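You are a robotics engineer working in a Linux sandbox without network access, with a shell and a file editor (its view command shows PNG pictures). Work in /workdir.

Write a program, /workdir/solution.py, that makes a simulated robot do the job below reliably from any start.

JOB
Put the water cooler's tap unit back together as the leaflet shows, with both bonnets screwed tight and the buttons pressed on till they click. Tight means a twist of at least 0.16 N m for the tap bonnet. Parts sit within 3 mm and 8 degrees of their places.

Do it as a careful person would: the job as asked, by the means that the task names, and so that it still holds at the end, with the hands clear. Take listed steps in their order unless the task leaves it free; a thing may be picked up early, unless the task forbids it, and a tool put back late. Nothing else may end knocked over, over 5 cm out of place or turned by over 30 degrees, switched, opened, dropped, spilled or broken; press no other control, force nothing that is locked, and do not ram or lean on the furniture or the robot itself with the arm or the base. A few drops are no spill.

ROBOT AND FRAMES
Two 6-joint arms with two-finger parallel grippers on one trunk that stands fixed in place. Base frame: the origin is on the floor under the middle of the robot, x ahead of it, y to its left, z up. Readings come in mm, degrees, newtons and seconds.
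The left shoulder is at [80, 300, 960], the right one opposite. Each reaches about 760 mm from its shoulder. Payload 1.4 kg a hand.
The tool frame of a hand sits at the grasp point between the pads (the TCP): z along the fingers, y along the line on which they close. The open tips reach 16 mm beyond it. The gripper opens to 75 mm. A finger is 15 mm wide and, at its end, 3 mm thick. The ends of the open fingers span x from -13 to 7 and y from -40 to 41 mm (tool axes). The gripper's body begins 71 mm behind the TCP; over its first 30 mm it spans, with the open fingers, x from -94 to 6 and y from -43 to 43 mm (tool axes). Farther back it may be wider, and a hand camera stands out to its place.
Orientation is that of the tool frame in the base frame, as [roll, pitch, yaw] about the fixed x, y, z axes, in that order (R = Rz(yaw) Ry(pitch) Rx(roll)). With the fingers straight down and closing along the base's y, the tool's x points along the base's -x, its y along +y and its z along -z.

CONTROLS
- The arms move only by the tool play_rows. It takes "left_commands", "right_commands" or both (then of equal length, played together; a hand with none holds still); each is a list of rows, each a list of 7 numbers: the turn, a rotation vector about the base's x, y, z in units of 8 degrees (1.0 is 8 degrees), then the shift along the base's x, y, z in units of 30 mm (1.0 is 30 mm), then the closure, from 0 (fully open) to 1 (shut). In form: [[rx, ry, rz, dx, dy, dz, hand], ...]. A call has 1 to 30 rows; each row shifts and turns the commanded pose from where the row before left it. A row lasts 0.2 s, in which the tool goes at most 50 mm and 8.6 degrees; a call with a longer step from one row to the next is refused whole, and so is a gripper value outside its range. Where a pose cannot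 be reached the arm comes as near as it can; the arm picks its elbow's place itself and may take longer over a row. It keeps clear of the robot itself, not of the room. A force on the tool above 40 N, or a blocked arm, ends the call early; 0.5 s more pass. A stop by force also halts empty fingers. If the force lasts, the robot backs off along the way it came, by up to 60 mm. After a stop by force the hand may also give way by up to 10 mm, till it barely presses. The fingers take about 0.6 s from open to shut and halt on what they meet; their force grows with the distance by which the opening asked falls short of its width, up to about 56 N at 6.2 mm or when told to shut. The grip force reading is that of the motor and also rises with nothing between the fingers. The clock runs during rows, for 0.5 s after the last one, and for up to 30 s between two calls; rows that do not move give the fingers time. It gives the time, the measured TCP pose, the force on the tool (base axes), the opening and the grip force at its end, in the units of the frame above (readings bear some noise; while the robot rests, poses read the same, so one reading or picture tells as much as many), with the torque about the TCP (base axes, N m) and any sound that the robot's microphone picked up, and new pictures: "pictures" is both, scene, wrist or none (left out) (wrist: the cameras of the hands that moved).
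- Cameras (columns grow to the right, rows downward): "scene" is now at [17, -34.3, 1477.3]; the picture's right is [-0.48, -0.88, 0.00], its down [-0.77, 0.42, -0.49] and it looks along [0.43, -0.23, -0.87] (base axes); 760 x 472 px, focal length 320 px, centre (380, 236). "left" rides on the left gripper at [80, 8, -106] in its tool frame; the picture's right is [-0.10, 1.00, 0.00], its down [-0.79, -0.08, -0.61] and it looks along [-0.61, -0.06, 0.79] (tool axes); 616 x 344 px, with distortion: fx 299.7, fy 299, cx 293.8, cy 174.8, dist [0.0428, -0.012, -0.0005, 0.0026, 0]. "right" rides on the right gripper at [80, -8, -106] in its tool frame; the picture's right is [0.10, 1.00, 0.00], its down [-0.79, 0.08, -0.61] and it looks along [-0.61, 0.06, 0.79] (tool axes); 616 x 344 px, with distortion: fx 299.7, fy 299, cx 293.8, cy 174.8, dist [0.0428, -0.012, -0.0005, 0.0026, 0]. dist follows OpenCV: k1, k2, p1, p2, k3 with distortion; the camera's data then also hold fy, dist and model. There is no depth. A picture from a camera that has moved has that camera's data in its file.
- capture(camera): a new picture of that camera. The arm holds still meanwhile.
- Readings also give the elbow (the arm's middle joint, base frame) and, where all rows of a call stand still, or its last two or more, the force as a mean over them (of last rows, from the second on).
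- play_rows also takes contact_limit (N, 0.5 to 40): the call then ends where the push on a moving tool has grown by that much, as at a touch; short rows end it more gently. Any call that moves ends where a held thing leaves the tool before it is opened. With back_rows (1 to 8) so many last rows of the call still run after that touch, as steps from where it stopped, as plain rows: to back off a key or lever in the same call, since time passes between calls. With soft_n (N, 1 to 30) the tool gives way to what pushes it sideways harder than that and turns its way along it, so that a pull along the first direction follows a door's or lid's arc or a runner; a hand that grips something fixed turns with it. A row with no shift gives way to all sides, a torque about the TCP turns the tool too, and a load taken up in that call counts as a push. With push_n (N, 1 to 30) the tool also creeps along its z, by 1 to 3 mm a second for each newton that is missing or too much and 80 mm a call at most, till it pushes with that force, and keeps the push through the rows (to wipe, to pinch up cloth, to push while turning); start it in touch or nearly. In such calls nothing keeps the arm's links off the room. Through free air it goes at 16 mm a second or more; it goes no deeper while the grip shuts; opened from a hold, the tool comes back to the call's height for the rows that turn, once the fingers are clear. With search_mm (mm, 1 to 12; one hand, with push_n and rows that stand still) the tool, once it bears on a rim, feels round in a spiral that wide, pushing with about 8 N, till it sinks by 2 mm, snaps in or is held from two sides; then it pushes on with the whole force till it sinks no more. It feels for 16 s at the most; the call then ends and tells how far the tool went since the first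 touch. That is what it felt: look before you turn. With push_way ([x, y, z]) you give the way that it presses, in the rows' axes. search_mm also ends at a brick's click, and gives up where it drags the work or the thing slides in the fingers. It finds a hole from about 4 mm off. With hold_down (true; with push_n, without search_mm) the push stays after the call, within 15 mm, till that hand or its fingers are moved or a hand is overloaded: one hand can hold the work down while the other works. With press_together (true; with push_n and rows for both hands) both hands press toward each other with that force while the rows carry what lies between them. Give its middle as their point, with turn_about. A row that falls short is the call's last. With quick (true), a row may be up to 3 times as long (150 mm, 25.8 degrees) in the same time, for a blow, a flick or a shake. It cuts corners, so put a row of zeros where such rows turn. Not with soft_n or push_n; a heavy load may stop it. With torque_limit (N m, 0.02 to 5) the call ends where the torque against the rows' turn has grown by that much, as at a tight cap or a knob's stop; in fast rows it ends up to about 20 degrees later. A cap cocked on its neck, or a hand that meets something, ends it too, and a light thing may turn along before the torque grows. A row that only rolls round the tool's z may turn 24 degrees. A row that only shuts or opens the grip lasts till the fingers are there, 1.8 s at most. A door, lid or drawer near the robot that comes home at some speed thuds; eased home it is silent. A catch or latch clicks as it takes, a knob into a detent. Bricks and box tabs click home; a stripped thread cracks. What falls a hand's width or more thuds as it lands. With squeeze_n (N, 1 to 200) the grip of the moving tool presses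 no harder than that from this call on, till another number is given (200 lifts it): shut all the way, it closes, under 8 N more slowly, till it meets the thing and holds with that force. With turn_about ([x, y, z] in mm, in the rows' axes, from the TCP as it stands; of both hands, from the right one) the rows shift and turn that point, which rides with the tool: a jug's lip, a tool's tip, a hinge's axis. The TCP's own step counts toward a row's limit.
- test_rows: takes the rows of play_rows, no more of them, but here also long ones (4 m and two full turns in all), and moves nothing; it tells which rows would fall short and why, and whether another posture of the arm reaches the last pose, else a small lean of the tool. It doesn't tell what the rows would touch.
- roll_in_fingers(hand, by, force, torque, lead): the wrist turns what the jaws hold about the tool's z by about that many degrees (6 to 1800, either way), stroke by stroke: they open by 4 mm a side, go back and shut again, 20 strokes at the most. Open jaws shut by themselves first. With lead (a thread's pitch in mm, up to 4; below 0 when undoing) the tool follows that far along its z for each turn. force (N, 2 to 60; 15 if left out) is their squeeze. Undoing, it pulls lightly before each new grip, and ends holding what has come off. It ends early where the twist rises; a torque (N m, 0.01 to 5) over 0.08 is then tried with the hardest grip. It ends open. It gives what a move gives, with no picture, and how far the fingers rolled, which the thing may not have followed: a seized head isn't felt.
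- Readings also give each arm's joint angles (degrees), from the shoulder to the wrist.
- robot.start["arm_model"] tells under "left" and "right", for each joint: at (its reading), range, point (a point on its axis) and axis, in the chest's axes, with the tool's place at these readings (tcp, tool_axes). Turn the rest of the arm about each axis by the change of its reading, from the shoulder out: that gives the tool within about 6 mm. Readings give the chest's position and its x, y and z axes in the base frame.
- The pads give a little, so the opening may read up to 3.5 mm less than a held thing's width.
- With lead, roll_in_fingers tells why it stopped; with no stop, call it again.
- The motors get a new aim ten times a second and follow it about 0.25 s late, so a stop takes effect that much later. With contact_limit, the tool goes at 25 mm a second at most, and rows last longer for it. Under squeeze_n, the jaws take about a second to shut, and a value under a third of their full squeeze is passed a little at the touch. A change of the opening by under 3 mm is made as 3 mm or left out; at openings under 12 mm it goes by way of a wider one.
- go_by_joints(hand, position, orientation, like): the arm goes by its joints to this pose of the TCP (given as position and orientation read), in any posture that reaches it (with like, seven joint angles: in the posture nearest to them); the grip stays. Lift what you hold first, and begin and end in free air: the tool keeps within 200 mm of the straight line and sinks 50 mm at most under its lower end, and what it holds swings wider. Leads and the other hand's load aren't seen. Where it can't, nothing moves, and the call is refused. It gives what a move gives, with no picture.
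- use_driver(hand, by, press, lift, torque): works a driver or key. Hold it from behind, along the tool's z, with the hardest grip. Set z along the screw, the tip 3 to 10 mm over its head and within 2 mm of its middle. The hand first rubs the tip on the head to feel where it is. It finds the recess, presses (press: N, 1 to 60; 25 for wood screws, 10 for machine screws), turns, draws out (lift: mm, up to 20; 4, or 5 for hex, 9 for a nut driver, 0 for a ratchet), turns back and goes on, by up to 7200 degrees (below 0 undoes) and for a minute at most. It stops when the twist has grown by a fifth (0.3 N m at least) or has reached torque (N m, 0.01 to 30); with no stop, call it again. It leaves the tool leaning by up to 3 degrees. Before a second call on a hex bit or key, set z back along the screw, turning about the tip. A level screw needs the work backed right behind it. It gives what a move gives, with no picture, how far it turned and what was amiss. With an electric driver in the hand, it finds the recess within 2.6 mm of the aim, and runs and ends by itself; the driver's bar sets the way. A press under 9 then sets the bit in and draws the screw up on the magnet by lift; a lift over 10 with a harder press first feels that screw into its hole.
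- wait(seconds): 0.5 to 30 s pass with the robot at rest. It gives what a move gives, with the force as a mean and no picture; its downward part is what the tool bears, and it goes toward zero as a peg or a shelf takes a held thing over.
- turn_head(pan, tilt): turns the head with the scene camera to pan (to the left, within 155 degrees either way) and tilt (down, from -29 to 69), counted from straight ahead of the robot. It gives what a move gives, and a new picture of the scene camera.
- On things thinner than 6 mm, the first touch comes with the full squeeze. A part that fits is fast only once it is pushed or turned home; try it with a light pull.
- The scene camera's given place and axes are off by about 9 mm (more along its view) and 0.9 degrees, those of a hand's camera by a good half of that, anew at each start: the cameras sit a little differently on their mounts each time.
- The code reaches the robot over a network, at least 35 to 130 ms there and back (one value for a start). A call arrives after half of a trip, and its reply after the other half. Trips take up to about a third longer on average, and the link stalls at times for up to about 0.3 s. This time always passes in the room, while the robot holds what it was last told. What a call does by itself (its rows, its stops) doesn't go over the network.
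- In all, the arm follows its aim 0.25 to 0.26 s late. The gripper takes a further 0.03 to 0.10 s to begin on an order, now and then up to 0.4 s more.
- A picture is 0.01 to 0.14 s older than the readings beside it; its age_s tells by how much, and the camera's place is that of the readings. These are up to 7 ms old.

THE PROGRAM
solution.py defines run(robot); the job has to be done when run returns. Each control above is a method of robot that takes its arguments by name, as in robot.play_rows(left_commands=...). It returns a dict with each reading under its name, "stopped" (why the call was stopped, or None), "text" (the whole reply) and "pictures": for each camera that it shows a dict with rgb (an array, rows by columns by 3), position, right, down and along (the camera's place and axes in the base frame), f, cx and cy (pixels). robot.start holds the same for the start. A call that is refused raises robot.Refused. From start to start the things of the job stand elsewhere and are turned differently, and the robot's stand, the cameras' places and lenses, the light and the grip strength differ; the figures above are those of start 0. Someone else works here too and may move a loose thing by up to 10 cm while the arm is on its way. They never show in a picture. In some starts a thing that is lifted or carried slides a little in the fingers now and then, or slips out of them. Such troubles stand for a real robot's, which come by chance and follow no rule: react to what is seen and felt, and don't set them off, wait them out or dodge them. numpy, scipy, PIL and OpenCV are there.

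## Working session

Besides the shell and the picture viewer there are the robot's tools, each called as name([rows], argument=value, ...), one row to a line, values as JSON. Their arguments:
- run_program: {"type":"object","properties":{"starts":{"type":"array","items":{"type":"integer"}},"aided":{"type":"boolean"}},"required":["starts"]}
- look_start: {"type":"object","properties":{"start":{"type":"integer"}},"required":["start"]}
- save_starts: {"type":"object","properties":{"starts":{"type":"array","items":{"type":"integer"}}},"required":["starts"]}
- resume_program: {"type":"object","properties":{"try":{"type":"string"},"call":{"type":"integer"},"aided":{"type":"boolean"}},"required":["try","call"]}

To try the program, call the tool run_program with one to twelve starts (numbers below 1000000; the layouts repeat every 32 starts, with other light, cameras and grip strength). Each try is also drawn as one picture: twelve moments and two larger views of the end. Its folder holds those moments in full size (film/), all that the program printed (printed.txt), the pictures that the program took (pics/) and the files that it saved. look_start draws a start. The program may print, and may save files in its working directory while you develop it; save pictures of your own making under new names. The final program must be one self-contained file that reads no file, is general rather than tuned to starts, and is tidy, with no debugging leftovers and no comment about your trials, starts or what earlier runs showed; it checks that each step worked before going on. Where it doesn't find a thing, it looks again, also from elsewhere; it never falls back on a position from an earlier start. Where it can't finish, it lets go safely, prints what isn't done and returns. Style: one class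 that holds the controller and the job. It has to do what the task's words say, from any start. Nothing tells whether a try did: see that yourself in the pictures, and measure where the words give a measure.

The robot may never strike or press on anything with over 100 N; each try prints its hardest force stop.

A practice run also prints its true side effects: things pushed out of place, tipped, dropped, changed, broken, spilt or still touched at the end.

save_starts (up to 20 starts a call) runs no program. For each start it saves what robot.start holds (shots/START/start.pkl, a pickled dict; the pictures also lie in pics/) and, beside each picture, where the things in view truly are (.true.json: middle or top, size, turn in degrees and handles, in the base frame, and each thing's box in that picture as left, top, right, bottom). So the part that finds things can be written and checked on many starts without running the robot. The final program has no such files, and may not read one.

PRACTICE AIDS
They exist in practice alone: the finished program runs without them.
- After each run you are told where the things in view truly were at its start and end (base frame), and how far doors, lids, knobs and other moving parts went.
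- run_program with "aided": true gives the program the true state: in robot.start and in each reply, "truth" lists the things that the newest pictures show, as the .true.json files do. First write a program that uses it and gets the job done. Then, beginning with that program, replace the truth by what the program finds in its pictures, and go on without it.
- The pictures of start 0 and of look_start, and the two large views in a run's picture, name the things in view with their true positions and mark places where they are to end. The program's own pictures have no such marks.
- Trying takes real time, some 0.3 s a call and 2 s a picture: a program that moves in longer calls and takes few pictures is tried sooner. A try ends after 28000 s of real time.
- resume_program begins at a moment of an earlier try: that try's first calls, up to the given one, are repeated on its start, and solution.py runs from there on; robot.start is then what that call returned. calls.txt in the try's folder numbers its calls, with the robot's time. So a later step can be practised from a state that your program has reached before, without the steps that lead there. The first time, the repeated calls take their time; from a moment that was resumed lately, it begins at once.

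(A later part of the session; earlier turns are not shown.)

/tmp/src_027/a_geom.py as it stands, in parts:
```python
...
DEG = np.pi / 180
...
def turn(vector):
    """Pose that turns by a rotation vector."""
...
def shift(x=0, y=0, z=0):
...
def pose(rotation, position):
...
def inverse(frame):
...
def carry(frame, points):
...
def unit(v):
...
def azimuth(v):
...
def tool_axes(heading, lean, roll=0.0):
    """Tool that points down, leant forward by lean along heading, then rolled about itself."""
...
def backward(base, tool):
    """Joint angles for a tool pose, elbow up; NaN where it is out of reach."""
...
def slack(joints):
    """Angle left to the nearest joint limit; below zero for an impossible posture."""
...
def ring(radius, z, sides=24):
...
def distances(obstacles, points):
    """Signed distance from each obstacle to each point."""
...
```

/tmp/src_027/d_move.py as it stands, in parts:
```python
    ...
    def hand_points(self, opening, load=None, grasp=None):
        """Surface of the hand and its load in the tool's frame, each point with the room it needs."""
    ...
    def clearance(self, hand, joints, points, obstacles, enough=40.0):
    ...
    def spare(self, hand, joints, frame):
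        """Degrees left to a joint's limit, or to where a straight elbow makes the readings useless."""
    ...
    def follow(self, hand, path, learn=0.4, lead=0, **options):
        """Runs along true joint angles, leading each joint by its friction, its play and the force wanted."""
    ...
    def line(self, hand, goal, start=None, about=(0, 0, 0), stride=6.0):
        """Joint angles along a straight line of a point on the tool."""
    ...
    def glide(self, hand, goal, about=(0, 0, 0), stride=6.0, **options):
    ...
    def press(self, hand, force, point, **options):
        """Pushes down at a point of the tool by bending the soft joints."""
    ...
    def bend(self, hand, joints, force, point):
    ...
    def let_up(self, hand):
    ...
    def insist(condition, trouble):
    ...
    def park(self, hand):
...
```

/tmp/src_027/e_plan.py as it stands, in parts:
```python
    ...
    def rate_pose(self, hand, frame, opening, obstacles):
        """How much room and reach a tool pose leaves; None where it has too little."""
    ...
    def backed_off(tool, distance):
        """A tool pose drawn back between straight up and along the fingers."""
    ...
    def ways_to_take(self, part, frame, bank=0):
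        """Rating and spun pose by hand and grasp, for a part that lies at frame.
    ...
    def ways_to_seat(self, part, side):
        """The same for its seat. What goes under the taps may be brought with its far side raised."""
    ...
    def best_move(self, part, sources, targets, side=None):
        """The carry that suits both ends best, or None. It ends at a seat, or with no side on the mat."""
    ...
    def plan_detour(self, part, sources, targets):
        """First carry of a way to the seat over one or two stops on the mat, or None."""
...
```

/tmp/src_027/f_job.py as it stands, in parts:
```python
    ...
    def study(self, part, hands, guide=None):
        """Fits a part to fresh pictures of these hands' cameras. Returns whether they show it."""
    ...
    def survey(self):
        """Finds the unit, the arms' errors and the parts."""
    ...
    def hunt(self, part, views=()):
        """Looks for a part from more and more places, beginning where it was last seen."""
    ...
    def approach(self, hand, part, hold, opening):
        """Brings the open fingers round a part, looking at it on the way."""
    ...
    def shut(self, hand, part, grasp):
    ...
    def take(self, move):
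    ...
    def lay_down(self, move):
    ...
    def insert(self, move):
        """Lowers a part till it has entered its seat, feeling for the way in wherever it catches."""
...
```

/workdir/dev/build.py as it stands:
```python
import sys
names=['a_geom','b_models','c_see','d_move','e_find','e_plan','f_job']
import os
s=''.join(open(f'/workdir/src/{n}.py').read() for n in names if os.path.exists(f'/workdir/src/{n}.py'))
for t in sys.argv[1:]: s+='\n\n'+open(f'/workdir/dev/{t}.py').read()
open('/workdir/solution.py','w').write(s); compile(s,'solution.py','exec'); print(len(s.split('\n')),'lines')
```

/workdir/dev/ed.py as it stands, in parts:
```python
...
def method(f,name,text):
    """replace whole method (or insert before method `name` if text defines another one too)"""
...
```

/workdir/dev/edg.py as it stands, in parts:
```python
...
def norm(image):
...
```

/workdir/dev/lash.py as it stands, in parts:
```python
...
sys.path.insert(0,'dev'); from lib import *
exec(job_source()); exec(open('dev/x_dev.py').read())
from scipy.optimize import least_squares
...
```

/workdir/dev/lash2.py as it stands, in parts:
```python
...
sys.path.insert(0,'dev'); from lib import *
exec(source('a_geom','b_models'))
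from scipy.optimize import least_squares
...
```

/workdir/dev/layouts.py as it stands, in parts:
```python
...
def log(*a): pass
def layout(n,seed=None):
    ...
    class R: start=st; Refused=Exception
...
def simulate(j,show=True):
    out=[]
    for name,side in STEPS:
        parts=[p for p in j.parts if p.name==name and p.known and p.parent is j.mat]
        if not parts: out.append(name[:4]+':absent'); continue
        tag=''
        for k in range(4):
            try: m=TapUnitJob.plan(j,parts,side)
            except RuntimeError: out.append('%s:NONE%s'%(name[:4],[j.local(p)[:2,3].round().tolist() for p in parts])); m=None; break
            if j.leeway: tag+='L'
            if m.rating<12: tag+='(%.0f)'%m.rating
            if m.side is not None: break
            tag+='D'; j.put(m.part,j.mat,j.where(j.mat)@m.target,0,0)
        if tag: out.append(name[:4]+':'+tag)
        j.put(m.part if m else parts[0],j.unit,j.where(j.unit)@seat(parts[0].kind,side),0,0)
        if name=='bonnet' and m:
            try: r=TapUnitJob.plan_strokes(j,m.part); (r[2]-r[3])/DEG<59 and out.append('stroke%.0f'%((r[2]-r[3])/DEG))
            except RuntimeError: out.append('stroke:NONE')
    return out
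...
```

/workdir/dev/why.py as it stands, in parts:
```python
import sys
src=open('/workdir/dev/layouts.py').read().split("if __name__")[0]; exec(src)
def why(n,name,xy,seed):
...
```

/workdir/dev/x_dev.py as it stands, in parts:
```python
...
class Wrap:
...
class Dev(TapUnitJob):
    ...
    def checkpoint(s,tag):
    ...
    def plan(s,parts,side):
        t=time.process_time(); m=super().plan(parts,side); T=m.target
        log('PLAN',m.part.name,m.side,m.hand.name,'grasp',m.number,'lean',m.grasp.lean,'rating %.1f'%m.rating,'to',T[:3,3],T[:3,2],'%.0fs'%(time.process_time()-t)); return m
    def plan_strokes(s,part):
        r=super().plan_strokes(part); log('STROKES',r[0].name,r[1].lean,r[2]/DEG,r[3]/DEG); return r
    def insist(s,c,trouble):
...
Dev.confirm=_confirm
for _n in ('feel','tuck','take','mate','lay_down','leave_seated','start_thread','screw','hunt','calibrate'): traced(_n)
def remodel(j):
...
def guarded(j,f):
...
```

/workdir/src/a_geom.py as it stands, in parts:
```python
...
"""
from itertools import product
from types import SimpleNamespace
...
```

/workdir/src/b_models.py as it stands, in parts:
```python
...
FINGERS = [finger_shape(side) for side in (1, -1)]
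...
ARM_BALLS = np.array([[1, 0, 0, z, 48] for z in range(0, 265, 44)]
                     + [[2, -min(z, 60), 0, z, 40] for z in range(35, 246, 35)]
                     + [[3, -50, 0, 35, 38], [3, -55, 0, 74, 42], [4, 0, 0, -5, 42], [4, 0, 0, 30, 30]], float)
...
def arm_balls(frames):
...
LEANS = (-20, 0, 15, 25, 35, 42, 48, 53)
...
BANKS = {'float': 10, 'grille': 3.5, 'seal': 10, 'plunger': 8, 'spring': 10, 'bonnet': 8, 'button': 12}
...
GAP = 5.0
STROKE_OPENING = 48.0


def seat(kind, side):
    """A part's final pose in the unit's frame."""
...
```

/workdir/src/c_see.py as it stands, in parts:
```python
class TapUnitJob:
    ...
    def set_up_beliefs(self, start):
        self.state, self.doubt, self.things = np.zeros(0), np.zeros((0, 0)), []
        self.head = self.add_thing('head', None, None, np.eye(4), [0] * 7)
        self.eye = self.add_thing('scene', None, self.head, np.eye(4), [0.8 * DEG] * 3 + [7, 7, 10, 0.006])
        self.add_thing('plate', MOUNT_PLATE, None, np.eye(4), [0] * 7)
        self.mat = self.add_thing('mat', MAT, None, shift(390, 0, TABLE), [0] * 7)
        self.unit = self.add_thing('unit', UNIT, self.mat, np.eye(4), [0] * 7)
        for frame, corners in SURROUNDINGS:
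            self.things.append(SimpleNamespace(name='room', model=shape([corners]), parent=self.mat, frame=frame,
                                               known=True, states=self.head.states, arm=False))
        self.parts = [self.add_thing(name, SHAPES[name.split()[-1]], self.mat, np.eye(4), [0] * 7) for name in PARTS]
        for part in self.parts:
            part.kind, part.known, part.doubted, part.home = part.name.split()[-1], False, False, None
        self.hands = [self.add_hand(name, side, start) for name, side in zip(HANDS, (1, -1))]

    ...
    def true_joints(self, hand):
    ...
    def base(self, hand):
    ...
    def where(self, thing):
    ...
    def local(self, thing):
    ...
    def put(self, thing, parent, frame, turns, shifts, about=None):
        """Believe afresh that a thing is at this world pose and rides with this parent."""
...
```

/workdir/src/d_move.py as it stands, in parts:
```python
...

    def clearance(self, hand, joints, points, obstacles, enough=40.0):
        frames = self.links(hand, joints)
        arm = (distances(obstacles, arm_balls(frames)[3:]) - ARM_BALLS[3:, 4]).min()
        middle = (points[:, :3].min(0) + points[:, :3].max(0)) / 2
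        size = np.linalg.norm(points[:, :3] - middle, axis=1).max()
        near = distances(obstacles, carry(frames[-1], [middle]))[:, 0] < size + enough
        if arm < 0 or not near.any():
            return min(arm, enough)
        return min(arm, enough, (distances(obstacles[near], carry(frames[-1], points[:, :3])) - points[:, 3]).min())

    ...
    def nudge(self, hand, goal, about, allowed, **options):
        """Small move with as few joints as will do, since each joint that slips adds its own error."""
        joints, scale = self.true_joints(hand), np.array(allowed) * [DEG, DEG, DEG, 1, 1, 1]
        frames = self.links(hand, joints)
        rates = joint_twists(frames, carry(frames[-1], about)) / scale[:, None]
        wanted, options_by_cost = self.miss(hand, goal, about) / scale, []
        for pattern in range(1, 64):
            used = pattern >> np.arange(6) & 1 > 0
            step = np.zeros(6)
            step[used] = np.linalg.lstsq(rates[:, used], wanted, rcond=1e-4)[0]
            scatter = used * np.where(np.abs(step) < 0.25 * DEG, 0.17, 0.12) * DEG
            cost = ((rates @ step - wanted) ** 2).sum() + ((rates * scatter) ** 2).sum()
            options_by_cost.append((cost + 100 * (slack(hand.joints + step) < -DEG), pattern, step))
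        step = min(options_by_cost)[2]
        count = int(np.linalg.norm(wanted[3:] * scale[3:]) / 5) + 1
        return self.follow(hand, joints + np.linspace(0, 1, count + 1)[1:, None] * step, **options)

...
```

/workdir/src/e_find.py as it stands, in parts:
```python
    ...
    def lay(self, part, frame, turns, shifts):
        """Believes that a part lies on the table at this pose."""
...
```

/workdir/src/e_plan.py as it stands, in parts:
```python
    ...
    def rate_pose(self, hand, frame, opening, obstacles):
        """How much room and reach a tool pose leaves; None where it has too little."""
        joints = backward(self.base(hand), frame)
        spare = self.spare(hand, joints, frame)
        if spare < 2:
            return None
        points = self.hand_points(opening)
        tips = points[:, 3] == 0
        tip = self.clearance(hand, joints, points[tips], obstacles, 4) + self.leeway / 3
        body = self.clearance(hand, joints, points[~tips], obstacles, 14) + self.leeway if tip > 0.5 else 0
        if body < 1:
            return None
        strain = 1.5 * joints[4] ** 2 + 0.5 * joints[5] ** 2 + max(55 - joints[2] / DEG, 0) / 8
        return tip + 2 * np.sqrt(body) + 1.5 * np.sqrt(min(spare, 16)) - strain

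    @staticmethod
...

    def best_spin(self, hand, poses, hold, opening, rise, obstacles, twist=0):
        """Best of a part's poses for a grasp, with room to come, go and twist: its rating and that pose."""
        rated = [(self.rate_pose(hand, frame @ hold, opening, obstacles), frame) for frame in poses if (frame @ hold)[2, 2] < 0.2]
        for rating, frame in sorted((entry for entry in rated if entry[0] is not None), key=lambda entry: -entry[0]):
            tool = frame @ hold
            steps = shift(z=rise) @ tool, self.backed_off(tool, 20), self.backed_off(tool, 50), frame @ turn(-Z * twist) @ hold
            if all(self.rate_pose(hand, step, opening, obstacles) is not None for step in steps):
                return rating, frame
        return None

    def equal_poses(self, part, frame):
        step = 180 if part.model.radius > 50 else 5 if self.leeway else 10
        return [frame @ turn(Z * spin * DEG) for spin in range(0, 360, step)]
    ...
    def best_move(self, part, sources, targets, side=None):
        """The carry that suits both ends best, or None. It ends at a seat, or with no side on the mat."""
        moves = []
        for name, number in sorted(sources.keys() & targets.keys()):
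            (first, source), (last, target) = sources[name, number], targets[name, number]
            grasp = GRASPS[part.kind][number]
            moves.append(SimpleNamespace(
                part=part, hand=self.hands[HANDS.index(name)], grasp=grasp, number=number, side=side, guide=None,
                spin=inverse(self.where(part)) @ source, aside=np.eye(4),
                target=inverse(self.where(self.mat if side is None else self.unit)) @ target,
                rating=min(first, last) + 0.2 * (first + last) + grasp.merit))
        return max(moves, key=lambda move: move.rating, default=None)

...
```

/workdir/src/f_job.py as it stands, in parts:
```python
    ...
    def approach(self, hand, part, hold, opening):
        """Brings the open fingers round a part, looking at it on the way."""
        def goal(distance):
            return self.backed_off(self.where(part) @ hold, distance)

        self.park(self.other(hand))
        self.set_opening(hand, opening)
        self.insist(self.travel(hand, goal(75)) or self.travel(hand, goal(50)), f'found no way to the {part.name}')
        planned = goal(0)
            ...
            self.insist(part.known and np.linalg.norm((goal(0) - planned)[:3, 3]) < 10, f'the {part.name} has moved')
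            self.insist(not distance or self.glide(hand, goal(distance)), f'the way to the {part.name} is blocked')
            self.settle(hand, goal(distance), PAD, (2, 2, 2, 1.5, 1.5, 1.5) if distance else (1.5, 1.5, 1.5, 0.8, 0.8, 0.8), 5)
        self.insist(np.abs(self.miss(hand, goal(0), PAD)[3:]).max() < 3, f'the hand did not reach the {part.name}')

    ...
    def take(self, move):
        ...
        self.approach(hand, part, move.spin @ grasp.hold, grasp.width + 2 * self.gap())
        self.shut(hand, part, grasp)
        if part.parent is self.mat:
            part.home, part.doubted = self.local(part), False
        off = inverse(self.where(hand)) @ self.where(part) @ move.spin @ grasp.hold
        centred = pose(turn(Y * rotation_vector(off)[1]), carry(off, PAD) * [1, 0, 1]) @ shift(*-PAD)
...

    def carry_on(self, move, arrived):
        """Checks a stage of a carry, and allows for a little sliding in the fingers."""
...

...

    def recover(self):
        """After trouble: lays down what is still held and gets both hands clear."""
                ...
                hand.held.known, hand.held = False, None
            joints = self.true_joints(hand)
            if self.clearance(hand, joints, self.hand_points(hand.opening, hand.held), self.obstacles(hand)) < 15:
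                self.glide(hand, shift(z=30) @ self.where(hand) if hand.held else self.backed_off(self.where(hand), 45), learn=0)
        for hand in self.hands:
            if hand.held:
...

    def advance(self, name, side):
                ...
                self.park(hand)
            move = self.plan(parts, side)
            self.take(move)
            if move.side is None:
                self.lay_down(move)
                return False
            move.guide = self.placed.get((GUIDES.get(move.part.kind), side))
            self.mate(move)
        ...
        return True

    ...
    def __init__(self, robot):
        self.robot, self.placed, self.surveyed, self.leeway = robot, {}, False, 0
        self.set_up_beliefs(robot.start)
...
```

```bash
cd /workdir && export OMP_NUM_THREADS=1 OPENBLAS_NUM_THREADS=1 && python3 - <<'E'
import sys; sys.path.insert(0,'dev'); from ed import *
sub('d_move','''        arm = (distances(obstacles, arm_balls(frames)[3:]) - ARM_BALLS[3:, 4]).min()
''','''        ahead = (frames[4] - frames[0])[:3, 3] @ frames[0, :3, 0]
        arm = min((distances(obstacles, arm_balls(frames)[3:]) - ARM_BALLS[3:, 4]).min(), ahead - 50)
''')
sub('d_move','''    def clearance(self, hand, joints, points, obstacles, enough=40.0):
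''','''    def clearance(self, hand, joints, points, obstacles, enough=40.0):
        """Least room round the arm and the hand's points. The wrist must also stay ahead of the shoulder."""
''')
sub('d_move','''            cost = ((rates @ step - wanted) ** 2).sum() + ((rates * scatter) ** 2).sum()
            options_by_cost.append((cost + 100 * (slack(hand.joints + step) < -DEG), pattern, step))
''','''            cost = ((rates @ step - wanted) ** 2).sum() + ((rates * scatter) ** 2).sum() + ((step / (4 * DEG)) ** 2).sum()
            options_by_cost.append((slack(hand.joints + step) < min(slack(hand.joints), -DEG), cost, pattern, step))
''')
sub('d_move','step = min(options_by_cost)[2]','step = min(options_by_cost)[-1]')
sub('e_plan','''        strain = 1.5 * joints[4] ** 2 + 0.5 * joints[5] ** 2 + max(55 - joints[2] / DEG, 0) / 8
        return tip + 2 * np.sqrt(body) + 1.5 * np.sqrt(min(spare, 16)) - strain
''','''        strain = 1.5 * joints[4] ** 2 + 0.5 * joints[5] ** 2 + np.interp(joints[2] / DEG, (24, 38, 55), (11, 2, 0))
        failed = sum(np.abs(frame - tried)[:3, :3].max() < 0.2 and np.linalg.norm(frame - tried) < 25 for tried in self.setbacks)
        return tip + 2 * np.sqrt(body) + 1.5 * np.sqrt(min(spare, 16)) - strain - 4 * failed
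''')
method('e_plan','best_spin','''
    def best_spin(self, hand, poses, hold, opening, rise, obstacles, twist=0):
        """Best of a part's poses for a grasp, with room to come, go and twist: its rating and that pose."""
        rated = [(self.rate_pose(hand, frame @ hold, opening, obstacles), frame) for frame in poses if (frame @ hold)[2, 2] < 0.2]
        for rating, frame in sorted((entry for entry in rated if entry[0] is not None), key=lambda entry: -entry[0]):
            tool = frame @ hold
            steps = shift(z=rise) @ tool, self.backed_off(tool, 20), self.backed_off(tool, 50), frame @ turn(-Z * twist) @ hold
            ratings = list(takewhile(lambda step: step is not None, (self.rate_pose(hand, step, opening, obstacles) for step in steps)))
            if len(ratings) == len(steps):
                return min(rating, ratings[0] + 1), frame
        return None
''')
sub('a_geom','from itertools import product','from itertools import product, takewhile')
method('e_plan','plan','''
    def plan_drag(self, part):
        """A way to draw a hemmed-in part into the open with one fingertip on its top, or None."""
        frame, things = self.where(part), self.obstacles(self.hands[0], [part])[1:]
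        surface, options = carry(frame, self.skins[part.kind]), []
        top = np.r_[carry(frame, part.model.middle)[:2], surface[:, 2].max()]
        rolls = part.model.radius < 50 and abs(frame[2, 2]) < 0.9
        ways = np.outer((1, -1), unit(frame[:3, 2] * [1, 1, 0])) if rolls else ring(1, 0, 8)
        for length, way in product((30, 55, 80), ways):
            room = [distances(things, surface + step * way).min() for step in range(0, length + 1, 5)]
            if min(room) > min(room[0] - 1.5, 4) and room[-1] > 12:
                ratings = [rating for rating, _ in self.ways_to_take(part, shift(*length * way) @ frame).values()]
                options.append((np.mean(sorted(ratings + [0] * 3)[-3:]) - length / 15, length * way))
        for merit, pull in sorted(options, key=lambda option: -option[0]):
            touches = []
            for hand in self.hands:
                obstacles = self.obstacles(hand, [part])
                for lean, swing, side in product(LEANS, range(-60, 61, 10), (1, -1)):
                    axes = tool_axes(azimuth(top - hand.shoulder) + swing * DEG, lean * DEG)
                    corners = carry(axes, FINGERS[side < 0].pieces[0].corners + side * DRAG_OPENING / 2 * Y)
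                    tool = pose(axes, top - corners[corners[:, 2] < corners[:, 2].min() + 0.5].mean(0))
                    ratings = [self.rate_pose(hand, step, DRAG_OPENING, obstacles)
                               for step in (tool, shift(*pull) @ tool, self.backed_off(tool, 50))]
                    if None not in ratings:
                        touches.append(SimpleNamespace(part=part, hand=hand, pull=pull, rating=min(ratings),
                                                       hold=inverse(frame) @ shift(z=2) @ tool, tip=carry(inverse(tool), top)))
            if touches and merit > 8:
                return max(touches, key=lambda touch: touch.rating)
        return None

    def plan(self, parts, side):
        """The next carry towards getting one of these parts onto its seat. Failing that a drag, or a tight carry."""
        bank, options = BANKS.get(parts[0].kind, 0), []
        for self.leeway, bank, penalty in ((0, 0, 0), (0, bank, 2), (3, bank, 7)):
            targets = self.ways_to_seat(parts[0], side)
            sources = [self.ways_to_take(part, self.where(part), bank) for part in parts]
            moves = [self.best_move(part, ways, targets, side) for part, ways in zip(parts, sources)]
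            move = max(filter(None, moves), key=lambda move: move.rating, default=None)
            for part, ways in zip(parts, sources):
                move = move or (ways and self.plan_detour(part, ways, targets))
            if move:
                options.append((move.rating - penalty, self.leeway, move))
                if move.rating > 9:
                    break
            for part, ways in zip(parts, sources):
                hemmed = not options or max((rating for rating, _ in ways.values()), default=0) < 9
                drag = penalty == 2 and hemmed and part.parent is self.mat and part.drags < 2 and self.plan_drag(part)
                if drag:
                    return drag
        self.insist(options, f'found no way to grasp the {parts[0].name} and seat it')
        _, self.leeway, move = max(options, key=lambda option: option[0])
        return move
''')
sub('e_plan','''spin=inverse(self.where(part)) @ source, aside=np.eye(4),''','''spin=inverse(self.where(part)) @ source, aside=np.eye(4), pull=None,''')
sub('c_see','''part.kind, part.known, part.doubted, part.home = part.name.split()[-1], False, False, None''','''part.kind, part.known, part.doubted, part.home, part.drags = part.name.split()[-1], False, False, None, 0''')
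sub('b_models','STROKE_OPENING = 48.0','STROKE_OPENING = 48.0\nDRAG_OPENING = 50.0')
sub('f_job','''self.robot, self.placed, self.surveyed, self.leeway = robot, {}, False, 0''','''self.robot, self.placed, self.surveyed, self.leeway, self.setbacks = robot, {}, False, 0, []''')
sub('f_job','''            self.insist(not distance or self.glide(hand, goal(distance)), f'the way to the {part.name} is blocked')
''','''            if distance == 30:
                self.setbacks.append(goal(0))
            self.insist(not distance or self.glide(hand, goal(distance), contact_limit=15), f'the way to the {part.name} is blocked')
''')
sub('f_job','''        self.shut(hand, part, grasp)
        if part.parent is self.mat:
''','''        self.shut(hand, part, grasp)
        self.setbacks.clear()
        if part.parent is self.mat:
''')
sub('f_job','''    def carry_on(self, move, arrived):''','''    def drag(self, move):
        """Presses a fingertip on a part and draws it over the table."""
        hand, part = move.hand, move.part
        self.approach(hand, part, move.hold, DRAG_OPENING)
        part.drags += 1
        touch = shift(z=-2) @ self.where(part) @ move.hold
        path = self.line(hand, shift(*move.pull) @ touch, touch, stride=2.5)
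        self.insist(not np.isnan(path).any(), 'the drag is out of reach')
        self.press(hand, 4, move.tip)
        self.follow(hand, path, learn=0, lead=np.array([self.bend(hand, joints, 3.5, move.tip) for joints in path]))
        self.let_up(hand)
        self.lay(part, shift(*(self.where(hand) - touch)[:2, 3]) @ self.where(part), 15, 6)
        self.glide(hand, shift(z=25) @ self.where(hand), learn=0)
        part.known = self.study(part, [hand])

    def carry_on(self, move, arrived):''')
sub('f_job','''            move = self.plan(parts, side)
            self.take(move)
''','''            move = self.plan(parts, side)
            if move.pull is not None:
                self.drag(move)
                return False
            self.take(move)
''')
sub('f_job','''            joints = self.true_joints(hand)
            if self.clearance(hand, joints, self.hand_points(hand.opening, hand.held), self.obstacles(hand)) < 15:
                self.glide(hand, shift(z=30) @ self.where(hand) if hand.held else self.backed_off(self.where(hand), 45), learn=0)
''','''            self.get_clear(hand)
''')
sub('f_job','''    def recover(self):''','''    def get_clear(self, hand):
        """Draws a hand that is close to something back along the line that gains the most room."""
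        points, obstacles, here = self.hand_points(hand.opening, hand.held), self.obstacles(hand), self.where(hand)
        now, options = self.clearance(hand, self.true_joints(hand), points, obstacles), []
        goals = [self.backed_off(here, 45), shift(z=30) @ here, shift(*-40 * here[:3, 2]) @ here, shift(-40) @ here]
        for merit, goal in zip((3, 6 if hand.held else 0, 0, -3), goals):
            path = self.line(hand, goal)
            if not np.isnan(path).any():
                room = [self.clearance(hand, joints, points, obstacles, 20) for joints in path]
                options.append((merit + np.mean(room) + 5 * min(min(room) - now, 0), goal))
        merit, goal = max(options, key=lambda option: option[0], default=(now, here))
        if now < 15 and merit > now + 1:
            self.glide(hand, goal, learn=0)

    def recover(self):''')
sub('dev/x_dev','''m=super().plan(parts,side); T=m.target
''','''m=super().plan(parts,side)
        if m.pull is not None: log('PLAN drag',m.part.name,m.hand.name,m.pull,'rating %.1f'%m.rating,(s.where(m.part)@m.hold)[:3,2],m.tip,'%.0fs'%(time.process_time()-t)); return m
        T=m.target
''')
sub('dev/x_dev',"('feel',","('drag','feel',")
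sub('dev/layouts','''            if m.side is not None: break
''','''            if m.pull is not None:
                tag+='G%s'%m.pull[:2].round().tolist(); j.put(m.part,j.mat,shift(*m.pull)@j.where(m.part),0,0); m.part.drags+=1; continue
            if m.side is not None: break
''')
E
tail -3 /tmp/lay0.txt; python3 dev/layouts.py 0,2,4,7,10,15 0
```

```text
29 [494.  80.] gril:(10) bonn:D 11s
30 [544.  30.] 10s
31 [ 544. -120.] 10s
0 [ 594. -120.] bonn:D bonn:(11)D blue:D 15s
2 [592. -20.] bonn:D bonn:D 15s
4 [594. -20.] blue:NONE[[158.0, 237.0]] grey:(12) 12s
7 [394. -20.] pan:D bonn:G[12.0, -27.0]D 20s
10 [394. -20.] gril:L bonn:D grey:absent 21s
15 [544.  30.] bonn:D 17s
```

```bash
cd /workdir && export OMP_NUM_THREADS=1 OPENBLAS_NUM_THREADS=1 && cat > /tmp/t.py <<'E'
import sys
exec(open('/workdir/dev/layouts.py').read().split("if __name__")[0])
for seed in (4,5,6,None):
    j=layout(4,seed); p=j.parts[0]; F=j.where(p); print(seed,F[:3,3])
    for q in j.parts[1:]:
        if q.name!='grey button': q.known=False
    things=j.obstacles(j.hands[0],[p])[1:]; S=carry(F,j.skins['button'])
    for way in ring(1,0,8)[2:5]:
        print(way,np.array([distances(things,S+s*way).min() for s in range(0,60,5)]),[np.array(sorted(r for r,_ in j.ways_to_take(p,shift(*L*way)@F).values())[-3:]) for L in (30,55,80)])
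    h=j.hands[0]; ob=j.obstacles(h,[p]); top=F[:3,3]+16.7*Z; R=[]
    for lean,swing,side in product((42,48,53,58,63),range(-60,61,10),(1,-1)):
        axes = tool_axes(azimuth(top - h.shoulder) + swing * DEG, lean * DEG)
        corners = carry(axes, FINGERS[side < 0].pieces[0].corners + side * DRAG_OPENING / 2 * Y)
        T = pose(axes, top - corners[corners[:, 2] < corners[:, 2].min() + 0.5].mean(0))
        q=backward(j.base(h),T); sp=j.spare(h,q,T)
        if sp>-5:
            P=j.hand_points(50); t=P[:,3]==0; D=[(distances(ob,carry(T,P[m,:3]))-P[m,3]).min() for m in (t,~t)]
            R.append((round(min(sp-2,D[0]-.5,D[1]-1),1),lean,swing,side,round(sp),round(D[0]),round(D[1]),(q/DEG).round().tolist()))
    for r in sorted(R)[::-1][:3]: print('  ',r)
E
python3 /tmp/t.py
```

```text
4 [752. 217. 740.]
[0. 1. 0.] [ 1.1  6.1 11.1 16.2 21.2 26.2 31.2 36.3 41.3 46.3 51.3 56.4] [array([ 9.4, 12.7]), array([12.8, 12.9]), array([12.8, 12.9])]
[-0.7  0.7  0. ] [ 1.1  4.6  8.2 11.7 15.3 18.9 22.4 26.  29.5 33.1 36.6 40.2] [array([11.2, 12.7]), array([13.9, 14.8, 15.9]), array([14.8, 16.3, 16.5])]
[-1.  0.  0.] [1.1 1.1 1.1 1.1 1.1 1.1 1.1 1.1 1.1 1.1 1.1 1.1] [array([], dtype=float64), array([10.4, 12.6, 13. ]), array([14.8, 16.3, 16.5])]
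   (-2.1, 58, -10, -1, 20, 11, -1, [-1.0, 80.0, 41.0, 2.0, 13.0, 9.0])
   (-3.9, 58, -20, -1, -2, 11, 4, [1.0, 90.0, 19.0, 16.0, 23.0, 16.0])
   (-7.2, 63, 0, -1, 29, 9, -6, [-3.0, 74.0, 57.0, -14.0, 3.0, 2.0])
5 [752. 217. 740.]
[0. 1. 0.] [ 1.1  6.1 11.1 16.2 21.2 26.2 31.2 36.3 41.3 46.3 51.3 56.4] [array([13.1, 13.7]), array([13.9, 14. ]), array([ 7.4, 13.9, 14. ])]
[-0.7  0.7  0. ] [ 1.1  4.6  8.2 11.7 15.3 18.9 22.4 26.  29.5 33.1 36.6 40.2] [array([ 7.6, 12.4, 13.6]), array([14.6, 14.8, 16.4]), array([14.8, 16.5, 16.5])]
[-1.  0.  0.] [1.1 1.1 1.1 1.1 1.1 1.1 1.1 1.1 1.1 1.1 1.1 1.1] [array([], dtype=float64), array([11.5, 13. , 13.2]), array([14.8, 16.3, 16.5])]
   (3.4, 58, -20, -1, 13, 11, 4, [-1.0, 79.0, 40.0, 6.0, 22.0, 15.0])
   (-2.1, 58, -10, -1, 24, 11, -1, [-2.0, 74.0, 51.0, -2.0, 12.0, 8.0])
   (-2.6, 53, -10, -1, 10, 11, -2, [-3.0, 79.0, 37.0, 12.0, 11.0, 9.0])
6 [752. 217. 740.]
[0. 1. 0.] [ 1.1  6.1 11.1 16.2 21.2 26.2 31.2 36.3 41.3 46.3 51.3 56.4] [array([13.1, 13.9]), array([13.9, 14.6]), array([13.9, 14.7])]
[-0.7  0.7  0. ] [ 1.1  4.6  8.2 11.7 15.3 18.9 22.4 26.  29.5 33.1 36.6 40.2] [array([ 7.9, 12.9, 13.6]), array([14.8, 15.3, 16.4]), array([14.8, 16.5, 16.5])]
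[-1.  0.  0.] [1.1 1.1 1.1 1.1 1.1 1.1 1.1 1.1 1.1 1.1 1.1 1.1] [array([], dtype=float64), array([11.5, 13. , 13.7]), array([14.8, 16.3, 16.5])]
   (3.4, 58, -20, -1, 8, 11, 4, [-0.0, 75.0, 49.0, 1.0, 22.0, 15.0])
   (-2.1, 58, -10, -1, 17, 11, -1, [-2.0, 71.0, 58.0, -6.0, 12.0, 8.0])
   (-2.6, 53, -10, -1, 6, 11, -2, [-3.0, 74.0, 48.0, 6.0, 11.0, 9.0])
None [752. 217. 740.]
[0. 1. 0.] [ 1.1  6.1 11.1 16.2 21.2 26.2 31.2 36.3 41.3 46.3 51.3 56.4] [array([11.6, 13.2]), array([13.4, 13.4]), array([13.5, 13.5])]
[-0.7  0.7  0. ] [ 1.1  4.6  8.2 11.7 15.3 18.9 22.4 26.  29.5 33.1 36.6 40.2] [array([ 2.5, 11.8, 13.3]), array([14. , 14.8, 16.4]), array([14.8, 16.5, 16.5])]
[-1.  0.  0.] [1.1 1.1 1.1 1.1 1.1 1.1 1.1 1.1 1.1 1.1 1.1 1.1] [array([], dtype=float64), array([11. , 12.6, 13. ]), array([14.8, 16.3, 16.5])]
   (3.4, 58, -20, -1, 11, 11, 4, [-0.0, 83.0, 33.0, 9.0, 22.0, 15.0])
   (-2.1, 58, -10, -1, 24, 11, -1, [-2.0, 77.0, 46.0, -0.0, 12.0, 8.0])
   (-2.6, 53, -10, -1, 8, 11, -2, [-2.0, 83.0, 30.0, 15.0, 11.0, 9.0])
```

```bash
cd /workdir && export OMP_NUM_THREADS=1 OPENBLAS_NUM_THREADS=1 && cat > /tmp/t.py <<'E'
import sys
exec(open('/workdir/dev/layouts.py').read().split("if __name__")[0])
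for seed in (4,8,None):
    j=layout(4,seed); p=j.parts[0]; F=j.where(p); print(seed,F[:3,3])
    for q in j.parts[1:]:
        if q.name!='grey button': q.known=False
    h=j.hands[0]; ob=j.obstacles(h,[p]); top=F[:3,3]+16.7*Z
    for op in (50,72):
      R=[]
      for lean,swing,side,bank in product(range(50,70,3),range(-30,1,5),(-1,),(-20,-10,0,10,20)):
        axes = tool_axes(azimuth(top - h.shoulder) + swing * DEG, lean * DEG,bank*DEG)
        corners = carry(axes, FINGERS[side < 0].pieces[0].corners + side * op / 2 * Y)
        T = pose(axes, top - corners[corners[:, 2] < corners[:, 2].min() + 0.5].mean(0))
        q=backward(j.base(h),T); sp=j.spare(h,q,T)
        if sp>-5:
            P=j.hand_points(op); t=P[:,3]==0; D=[(distances(ob,carry(T,P[m,:3]))-P[m,3]) for m in (t,~t)]
            i=np.unravel_index(D[1].argmin(),D[1].shape)
            R.append((round(min(sp-2,D[0].min()-.5,D[1].min()-1),1),op,lean,swing,bank,round(sp),round(D[0].min()),round(D[1].min()),P[~t][i[1],:3].round().tolist(),(q/DEG).round().tolist()))
      for r in sorted(R)[::-1][:3]: print('  ',r)
E
python3 /tmp/t.py
```

```text
4 [752. 217. 740.]
   (4.8, 50, 56, -10, -10, 14, 9, 6, [6.0, -49.0, -50.0], [-0.0, 82.0, 35.0, 8.0, 14.0, -1.0])
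   (3.5, 50, 59, -20, 0, 5, 11, 5, [-49.0, -48.0, -48.0], [1.0, 87.0, 27.0, 11.0, 24.0, 15.0])
   (1.9, 50, 56, -10, -20, 15, 2, 5, [98.0, 21.0, -118.0], [1.0, 82.0, 36.0, 7.0, 14.0, -10.0])
   (4.8, 72, 56, -10, -10, 11, 6, 6, [6.0, -60.0, -50.0], [1.0, 84.0, 32.0, 9.0, 15.0, 0.0])
   (1.1, 72, 59, -15, 0, 11, 11, 2, [-49.0, -59.0, -48.0], [1.0, 84.0, 32.0, 7.0, 19.0, 12.0])
   (-0.1, 72, 56, -5, -10, 19, 6, 1, [6.0, -60.0, -50.0], [-0.0, 80.0, 40.0, 4.0, 10.0, -3.0])
8 [752. 217. 740.]
   (-4.4, 50, 62, -5, 0, 5, 11, -3, [98.0, -21.0, -118.0], [-3.0, 83.0, 36.0, -1.0, 8.0, 4.0])
   (-4.4, 50, 62, -10, 0, -1, 11, -3, [98.0, -21.0, -118.0], [-2.0, 87.0, 29.0, 3.0, 13.0, 7.0])
   (-4.7, 50, 59, 0, -10, 2, 9, -4, [6.0, -49.0, -50.0], [-3.0, 84.0, 33.0, 4.0, 3.0, -8.0])
   (-4.4, 72, 62, -5, 0, 3, 11, -3, [98.0, -21.0, -118.0], [-2.0, 84.0, 34.0, 0.0, 9.0, 5.0])
   (-4.7, 72, 59, 0, -10, 2, 6, -4, [6.0, -60.0, -50.0], [-2.0, 85.0, 33.0, 4.0, 4.0, -7.0])
   (-7.2, 72, 62, 0, 0, 7, 9, -6, [-32.0, -62.0, -60.0], [-3.0, 82.0, 39.0, -3.0, 4.0, 2.0])
None [752. 217. 740.]
   (7.0, 50, 56, -15, -10, 12, 9, 8, [98.0, 21.0, -118.0], [-0.0, 83.0, 34.0, 10.0, 18.0, 2.0])
   (4.8, 50, 56, -10, -10, 19, 9, 6, [6.0, -49.0, -50.0], [-1.0, 79.0, 41.0, 5.0, 13.0, -1.0])
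   (4.0, 50, 59, -20, 0, 14, 11, 5, [-49.0, -48.0, -48.0], [-0.0, 82.0, 36.0, 6.0, 23.0, 15.0])
   (5.2, 72, 56, -15, -10, 7, 6, 6, [98.0, 21.0, -118.0], [1.0, 85.0, 29.0, 12.0, 18.0, 3.0])
   (4.8, 72, 56, -10, -10, 17, 6, 6, [6.0, -60.0, -50.0], [-0.0, 80.0, 39.0, 6.0, 14.0, -1.0])
   (4.0, 72, 59, -20, 0, 7, 11, 5, [-49.0, -59.0, -48.0], [1.0, 85.0, 29.0, 10.0, 23.0, 15.0])
```

```bash
cd /workdir && export OMP_NUM_THREADS=1 OPENBLAS_NUM_THREADS=1 && python3 - <<'E'
import sys; sys.path.insert(0,'dev'); from ed import *
sub('e_plan','''                for lean, swing, side in product(LEANS, range(-60, 61, 10), (1, -1)):
                    axes = tool_axes(azimuth(top - hand.shoulder) + swing * DEG, lean * DEG)
''','''                for lean, swing, roll, side in product(DRAG_LEANS, range(-45, 46, 5), (-12, 0, 12), (1, -1)):
                    axes = tool_axes(azimuth(top - hand.shoulder) + swing * DEG, lean * DEG, roll * DEG)
''')
sub('e_plan','drag = penalty == 2 and hemmed','drag = penalty and hemmed')
sub('b_models','DRAG_OPENING = 50.0','DRAG_OPENING = 44.0\nDRAG_LEANS = (0, 20, 35, 45, 52, 56, 59, 62)')
E
python3 dev/layouts.py 4,7 0;python3 dev/layouts.py 4 2; python3 dev/layouts.py 4 4
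cat > dev/x_e2.py <<'E'
KEEP=True
def run(robot):
    j=Dev(Wrap(robot))
    def go():
        j.survey()
        for name in ('blue button','bonnet'):
            parts=[p for p in j.parts if p.name==name and p.known and j.local(p)[0,3]>45]
            for p in parts:
                j.note=name; j.checkpoint(name.split()[0])
                for k in range(5):
                    try:
                        j.recover()
                        if not p.known: j.hunt(p)
                        for h in j.hands: j.park(h)
                        m=j.plan([p],1)
                        if m.pull is not None: j.drag(m); continue
                        j.take(m)
                        if m.side is None: j.lay_down(m)
                        else: j.recover()
                        break
                    except RuntimeError as e: print(e)
        j.checkpoint('end')
    guarded(j,go)
E
python3 dev/build.py x_dev x_e2
```

```text
4 [594. -20.] blue:(11)G[-39.0, 39.0] grey:(12) 12s
7 [394. -20.] pan:D bonn:G[12.0, -27.0]D 24s
4 [594. -20.] blue:G[-39.0, 39.0] 12s
4 [594. -20.] spri:D bonn:D blue:NONE[[158.0, 237.0]] 28s
2134 lines
```

run_program(starts=[36,39,32,34], aided=true)

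```text
start 36: the program ran to its end; ended at 70 s after 31 calls; force stops 0; side effects: none; picture: runs/028_start36/film.png
truly, at the start (base frame, mm): tap seal middle [478.0, 256.0, 751.0], turned -165.0 degrees; tap plunger middle [594.0, 126.0, 766.0], turned -175.0 degrees; tap seal middle [477.0, -241.0, 751.0], turned -98.0 degrees; tap plunger middle [372.0, -50.0, 766.0], turned -142.0 degrees; tap spring middle [557.0, -337.0, 748.0], turned 134.0 degrees; drip pan middle [428.0, 107.0, 752.0], turned 63.0 degrees; drip float middle [508.0, -363.0, 752.0], turned -90.0 degrees; drip grille middle [435.0, -125.0, 755.0], turned -90.0 degrees; tap bonnet middle [561.0, 210.0, 757.0], turned 167.0 degrees; blue tap button middle [752.0, 217.0, 748.0], turned 32.0 degrees; tap bonnet middle [604.0, -180.0, 757.0], turned -79.0 degrees; grey tap button middle [700.0, -254.0, 748.0], turned -9.0 degrees; cup tube middle [458.0, -515.0, 805.0], turned -90.0 degrees; cup tube middle [602.0, -515.0, 805.0], turned -90.0 degrees; yellow plug middle [439.0, 477.0, 745.0], turned -90.0 degrees; cooler tap unit middle [610.0, -20.0, 829.0], turned -90.0 degrees
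truly, at the end (base frame, mm): tap seal middle [478.0, 256.0, 751.0], turned -165.0 degrees; tap plunger middle [594.0, 126.0, 766.0], turned -175.0 degrees; tap spring middle [687.0, 296.0, 748.0], turned -109.0 degrees; tap seal middle [477.0, -241.0, 751.0], turned -98.0 degrees; tap plunger middle [372.0, -50.0, 766.0], turned -142.0 degrees; tap spring middle [557.0, -337.0, 748.0], turned 134.0 degrees; drip pan middle [428.0, 107.0, 752.0], turned 63.0 degrees; drip float middle [508.0, -363.0, 752.0], turned -90.0 degrees; drip grille middle [435.0, -125.0, 755.0], turned -90.0 degrees; tap bonnet middle [561.0, 210.0, 757.0], turned 167.0 degrees; blue tap button middle [752.0, 217.0, 748.0], turned 32.0 degrees; tap bonnet middle [604.0, -180.0, 757.0], turned -79.0 degrees; grey tap button middle [700.0, -254.0, 748.0], turned -9.0 degrees; cup tube middle [458.0, -515.0, 805.0], turned -90.0 degrees; yellow lead middle [318.0, 525.0, 743.0]; yellow plug middle [439.0, 477.0, 745.0], turned -90.0 degrees
Traceback (most recent call last):
  File "solution.py", line 2106, in guarded
    try: f()
         ~^^
  File "solution.py", line 2115, in go
    j.survey()
    ~~~~~~~~^^
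  File "solution.py", line 1537, in survey
    found = self.locate(views, part, RESTS[part.kind][:1])
  File "solution.py", line 2063, in locate
    r=super().locate(views,part,rests); log('locate',len(views),part.name,[(round(m,1),carry(f,part.model.middle).round().tolist()) for m,f in r]); return r
  File "solution.py", line 1191, in locate
    allowed &= distances(taken, coarse.reshape(-1, 3)).min(0).reshape(allowed.shape) > 5
               ~~~~~~~~~^^^^^^^^^^^^^^^^^^^^^^^^^^^^^^
  File "solution.py", line 216, in distances
    back, corner = obstacles[:, :12].reshape(-1, 3, 4), obstacles[:, 15:]
                   ~~~~~~~~~^^^^^^^^
IndexError: too many indices for array: array is 1-dimensional, but 2 were indexed
calls 31 cpu 6

start 39: the program ran to its end; ended at 82 s after 31 calls; force stops 0; side effects: none; picture: runs/028_start39/film.png
truly, at the start (base frame, mm): tap seal middle [282.0, 137.0, 751.0], turned -93.0 degrees; tap plunger middle [284.0, 66.0, 766.0], turned -11.0 degrees; tap spring middle [308.0, 2.0, 748.0], turned 158.0 degrees; tap seal middle [258.0, -328.0, 751.0], turned 96.0 degrees; tap plunger middle [472.0, -152.0, 766.0], turned 60.0 degrees; tap spring middle [380.0, -349.0, 748.0], turned 129.0 degrees; drip pan middle [208.0, 64.0, 752.0], turned -85.0 degrees; drip float middle [306.0, -385.0, 752.0], turned 165.0 degrees; drip grille middle [236.0, -125.0, 755.0], turned -87.0 degrees; tap bonnet middle [390.0, 302.0, 757.0], turned -164.0 degrees; blue tap button middle [314.0, 239.0, 748.0], turned -27.0 degrees; tap bonnet middle [526.0, -268.0, 757.0], turned -66.0 degrees; grey tap button middle [424.0, -277.0, 748.0], turned 78.0 degrees; cooler tap unit middle [410.0, -20.0, 829.0], turned -90.0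 degrees; tap unit leaflet middle [594.0, -20.0, 973.0], turned -90.0 degrees; cup tube middle [258.0, -515.0, 805.0], turned -90.0 degrees
truly, at the end (base frame, mm): tap seal middle [282.0, 137.0, 751.0], turned -93.0 degrees; tap plunger middle [284.0, 66.0, 766.0], turned -11.0 degrees; tap spring middle [308.0, 2.0, 748.0], turned 158.0 degrees; tap seal middle [258.0, -328.0, 751.0], turned 96.0 degrees; tap plunger middle [472.0, -152.0, 766.0], turned 60.0 degrees; tap spring middle [380.0, -349.0, 748.0], turned 129.0 degrees; drip pan middle [208.0, 64.0, 752.0], turned -85.0 degrees; drip float middle [306.0, -385.0, 752.0], turned 165.0 degrees; drip grille middle [236.0, -125.0, 755.0], turned -87.0 degrees; tap bonnet middle [390.0, 302.0, 757.0], turned -164.0 degrees; blue tap button middle [314.0, 239.0, 748.0], turned -27.0 degrees; tap bonnet middle [526.0, -268.0, 757.0], turned -66.0 degrees; grey tap button middle [424.0, -277.0, 748.0], turned 78.0 degrees; cup tube middle [258.0, -515.0, 805.0], turned -90.0 degrees; cup tube middle [402.0, -515.0, 805.0], turned -90.0 degrees; yellow plug middle [239.0, 477.0, 745.0], turned -90.0 degrees
Traceback (most recent call last):
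  File "solution.py", line 2106, in guarded
    try: f()
         ~^^
  File "solution.py", line 2115, in go
    j.survey()
    ~~~~~~~~^^
  File "solution.py", line 1537, in survey
    found = self.locate(views, part, RESTS[part.kind][:1])
  File "solution.py", line 2063, in locate
    r=super().locate(views,part,rests); log('locate',len(views),part.name,[(round(m,1),carry(f,part.model.middle).round().tolist()) for m,f in r]); return r
  File "solution.py", line 1191, in locate
    allowed &= distances(taken, coarse.reshape(-1, 3)).min(0).reshape(allowed.shape) > 5
               ~~~~~~~~~^^^^^^^^^^^^^^^^^^^^^^^^^^^^^^
  File "solution.py", line 216, in distances
    back, corner = obstacles[:, :12].reshape(-1, 3, 4), obstacles[:, 15:]
                   ~~~~~~~~~^^^^^^^^
IndexError: too many indices for array: array is 1-dimensional, but 2 were indexed
calls 31 cpu 6

start 32: the program ran to its end; ended at 73 s after 31 calls; force stops 0; side effects: none; picture: runs/028_start32/film.png
truly, at the start (base frame, mm): tap seal middle [565.0, 106.0, 751.0], turned -132.0 degrees; tap plunger middle [505.0, 157.0, 766.0], turned -169.0 degrees; tap spring middle [456.0, 158.0, 748.0], turned -100.0 degrees; tap seal middle [406.0, -385.0, 751.0], turned 129.0 degrees; tap plunger middle [372.0, -343.0, 766.0], turned 73.0 degrees; tap spring middle [500.0, -284.0, 748.0], turned -3.0 degrees; drip pan middle [452.0, 33.0, 752.0], turned 54.0 degrees; drip float middle [507.0, -237.0, 752.0], turned 44.0 degrees; drip grille middle [435.0, -225.0, 755.0], turned -90.0 degrees; tap bonnet middle [652.0, 32.0, 757.0], turned -96.0 degrees; blue tap button middle [605.0, 199.0, 748.0], turned -157.0 degrees; tap bonnet middle [651.0, -333.0, 757.0], turned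 -178.0 degrees; grey tap button middle [530.0, -377.0, 748.0], turned 10.0 degrees; yellow lead middle [318.0, 425.0, 743.0]; yellow plug middle [439.0, 377.0, 745.0], turned -90.0 degrees; yellow plug middle [439.0, 473.0, 745.0], turned -90.0 degrees
truly, at the end (base frame, mm): tap seal middle [565.0, 106.0, 751.0], turned -132.0 degrees; tap plunger middle [505.0, 157.0, 766.0], turned -169.0 degrees; tap spring middle [456.0, 158.0, 748.0], turned -100.0 degrees; tap seal middle [406.0, -385.0, 751.0], turned 129.0 degrees; tap plunger middle [372.0, -343.0, 766.0], turned 73.0 degrees; tap spring middle [500.0, -284.0, 748.0], turned -3.0 degrees; drip pan middle [452.0, 33.0, 752.0], turned 54.0 degrees; drip float middle [507.0, -237.0, 752.0], turned 44.0 degrees; drip grille middle [435.0, -225.0, 755.0], turned -90.0 degrees; tap bonnet middle [652.0, 32.0, 757.0], turned -96.0 degrees; blue tap button middle [605.0, 199.0, 748.0], turned -157.0 degrees; tap bonnet middle [651.0, -333.0, 757.0], turned -178.0 degrees; grey tap button middle [530.0, -377.0, 748.0], turned 10.0 degrees; yellow lead middle [318.0, 425.0, 743.0]; cup tube middle [458.0, -615.0, 805.0], turned -90.0 degrees; yellow plug middle [439.0, 473.0, 745.0], turned -90.0 degrees
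Traceback (most recent call last):
  File "solution.py", line 2106, in guarded
    try: f()
         ~^^
  File "solution.py", line 2115, in go
    j.survey()
    ~~~~~~~~^^
  File "solution.py", line 1537, in survey
    found = self.locate(views, part, RESTS[part.kind][:1])
  File "solution.py", line 2063, in locate
    r=super().locate(views,part,rests); log('locate',len(views),part.name,[(round(m,1),carry(f,part.model.middle).round().tolist()) for m,f in r]); return r
  File "solution.py", line 1191, in locate
    allowed &= distances(taken, coarse.reshape(-1, 3)).min(0).reshape(allowed.shape) > 5
               ~~~~~~~~~^^^^^^^^^^^^^^^^^^^^^^^^^^^^^^
  File "solution.py", line 216, in distances
    back, corner = obstacles[:, :12].reshape(-1, 3, 4), obstacles[:, 15:]
                   ~~~~~~~~~^^^^^^^^
IndexError: too many indices for array: array is 1-dimensional, but 2 were indexed
calls 31 cpu 6

start 34: the program ran to its end; ended at 66 s after 31 calls; force stops 0; side effects: none; picture: runs/028_start34/film.png
truly, at the start (base frame, mm): tap seal middle [563.0, 224.0, 751.0], turned -115.0 degrees; tap plunger middle [455.0, 213.0, 766.0], turned 39.0 degrees; tap spring middle [548.0, 261.0, 748.0], turned -129.0 degrees; tap seal middle [528.0, -299.0, 751.0], turned -132.0 degrees; tap plunger middle [611.0, -180.0, 766.0], turned 13.0 degrees; tap spring middle [671.0, -195.0, 748.0], turned -25.0 degrees; drip pan middle [467.0, 82.0, 752.0], turned -92.0 degrees; drip float middle [555.0, -214.0, 752.0], turned -118.0 degrees; drip grille middle [434.0, -126.0, 755.0], turned -86.0 degrees; tap bonnet middle [667.0, 124.0, 757.0], turned 71.0 degrees; blue tap button middle [630.0, 303.0, 748.0], turned -158.0 degrees; tap bonnet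 middle [607.0, -286.0, 757.0], turned -44.0 degrees; grey tap button middle [472.0, -294.0, 748.0], turned 118.0 degrees; yellow lead middle [318.0, 525.0, 743.0]; cup tube middle [458.0, -515.0, 805.0], turned -90.0 degrees; yellow plug middle [439.0, 477.0, 745.0], turned -90.0 degrees
truly, at the end (base frame, mm): tap seal middle [563.0, 224.0, 751.0], turned -115.0 degrees; tap plunger middle [455.0, 213.0, 766.0], turned 39.0 degrees; tap spring middle [548.0, 261.0, 748.0], turned -129.0 degrees; tap seal middle [528.0, -299.0, 751.0], turned -132.0 degrees; tap plunger middle [611.0, -180.0, 766.0], turned 13.0 degrees; tap spring middle [671.0, -195.0, 748.0], turned -25.0 degrees; drip pan middle [467.0, 82.0, 752.0], turned -92.0 degrees; drip float middle [555.0, -214.0, 752.0], turned -118.0 degrees; drip grille middle [434.0, -126.0, 755.0], turned -86.0 degrees; tap bonnet middle [667.0, 124.0, 757.0], turned 71.0 degrees; blue tap button middle [630.0, 303.0, 748.0], turned -158.0 degrees; tap bonnet middle [607.0, -286.0, 757.0], turned -44.0 degrees; grey tap button middle [472.0, -294.0, 748.0], turned 118.0 degrees; cup tube middle [458.0, -515.0, 805.0], turned -90.0 degrees; yellow lead middle [318.0, 525.0, 743.0]; yellow plug middle [439.0, 477.0, 745.0], turned -90.0 degrees
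Traceback (most recent call last):
  File "solution.py", line 2106, in guarded
    try: f()
         ~^^
  File "solution.py", line 2115, in go
    j.survey()
    ~~~~~~~~^^
  File "solution.py", line 1537, in survey
    found = self.locate(views, part, RESTS[part.kind][:1])
  File "solution.py", line 2063, in locate
    r=super().locate(views,part,rests); log('locate',len(views),part.name,[(round(m,1),carry(f,part.model.middle).round().tolist()) for m,f in r]); return r
  File "solution.py", line 1191, in locate
    allowed &= distances(taken, coarse.reshape(-1, 3)).min(0).reshape(allowed.shape) > 5
               ~~~~~~~~~^^^^^^^^^^^^^^^^^^^^^^^^^^^^^^
  File "solution.py", line 216, in distances
    back, corner = obstacles[:, :12].reshape(-1, 3, 4), obstacles[:, 15:]
                   ~~~~~~~~~^^^^^^^^
IndexError: too many indices for array: array is 1-dimensional, but 2 were indexed
calls 31 cpu 6
```

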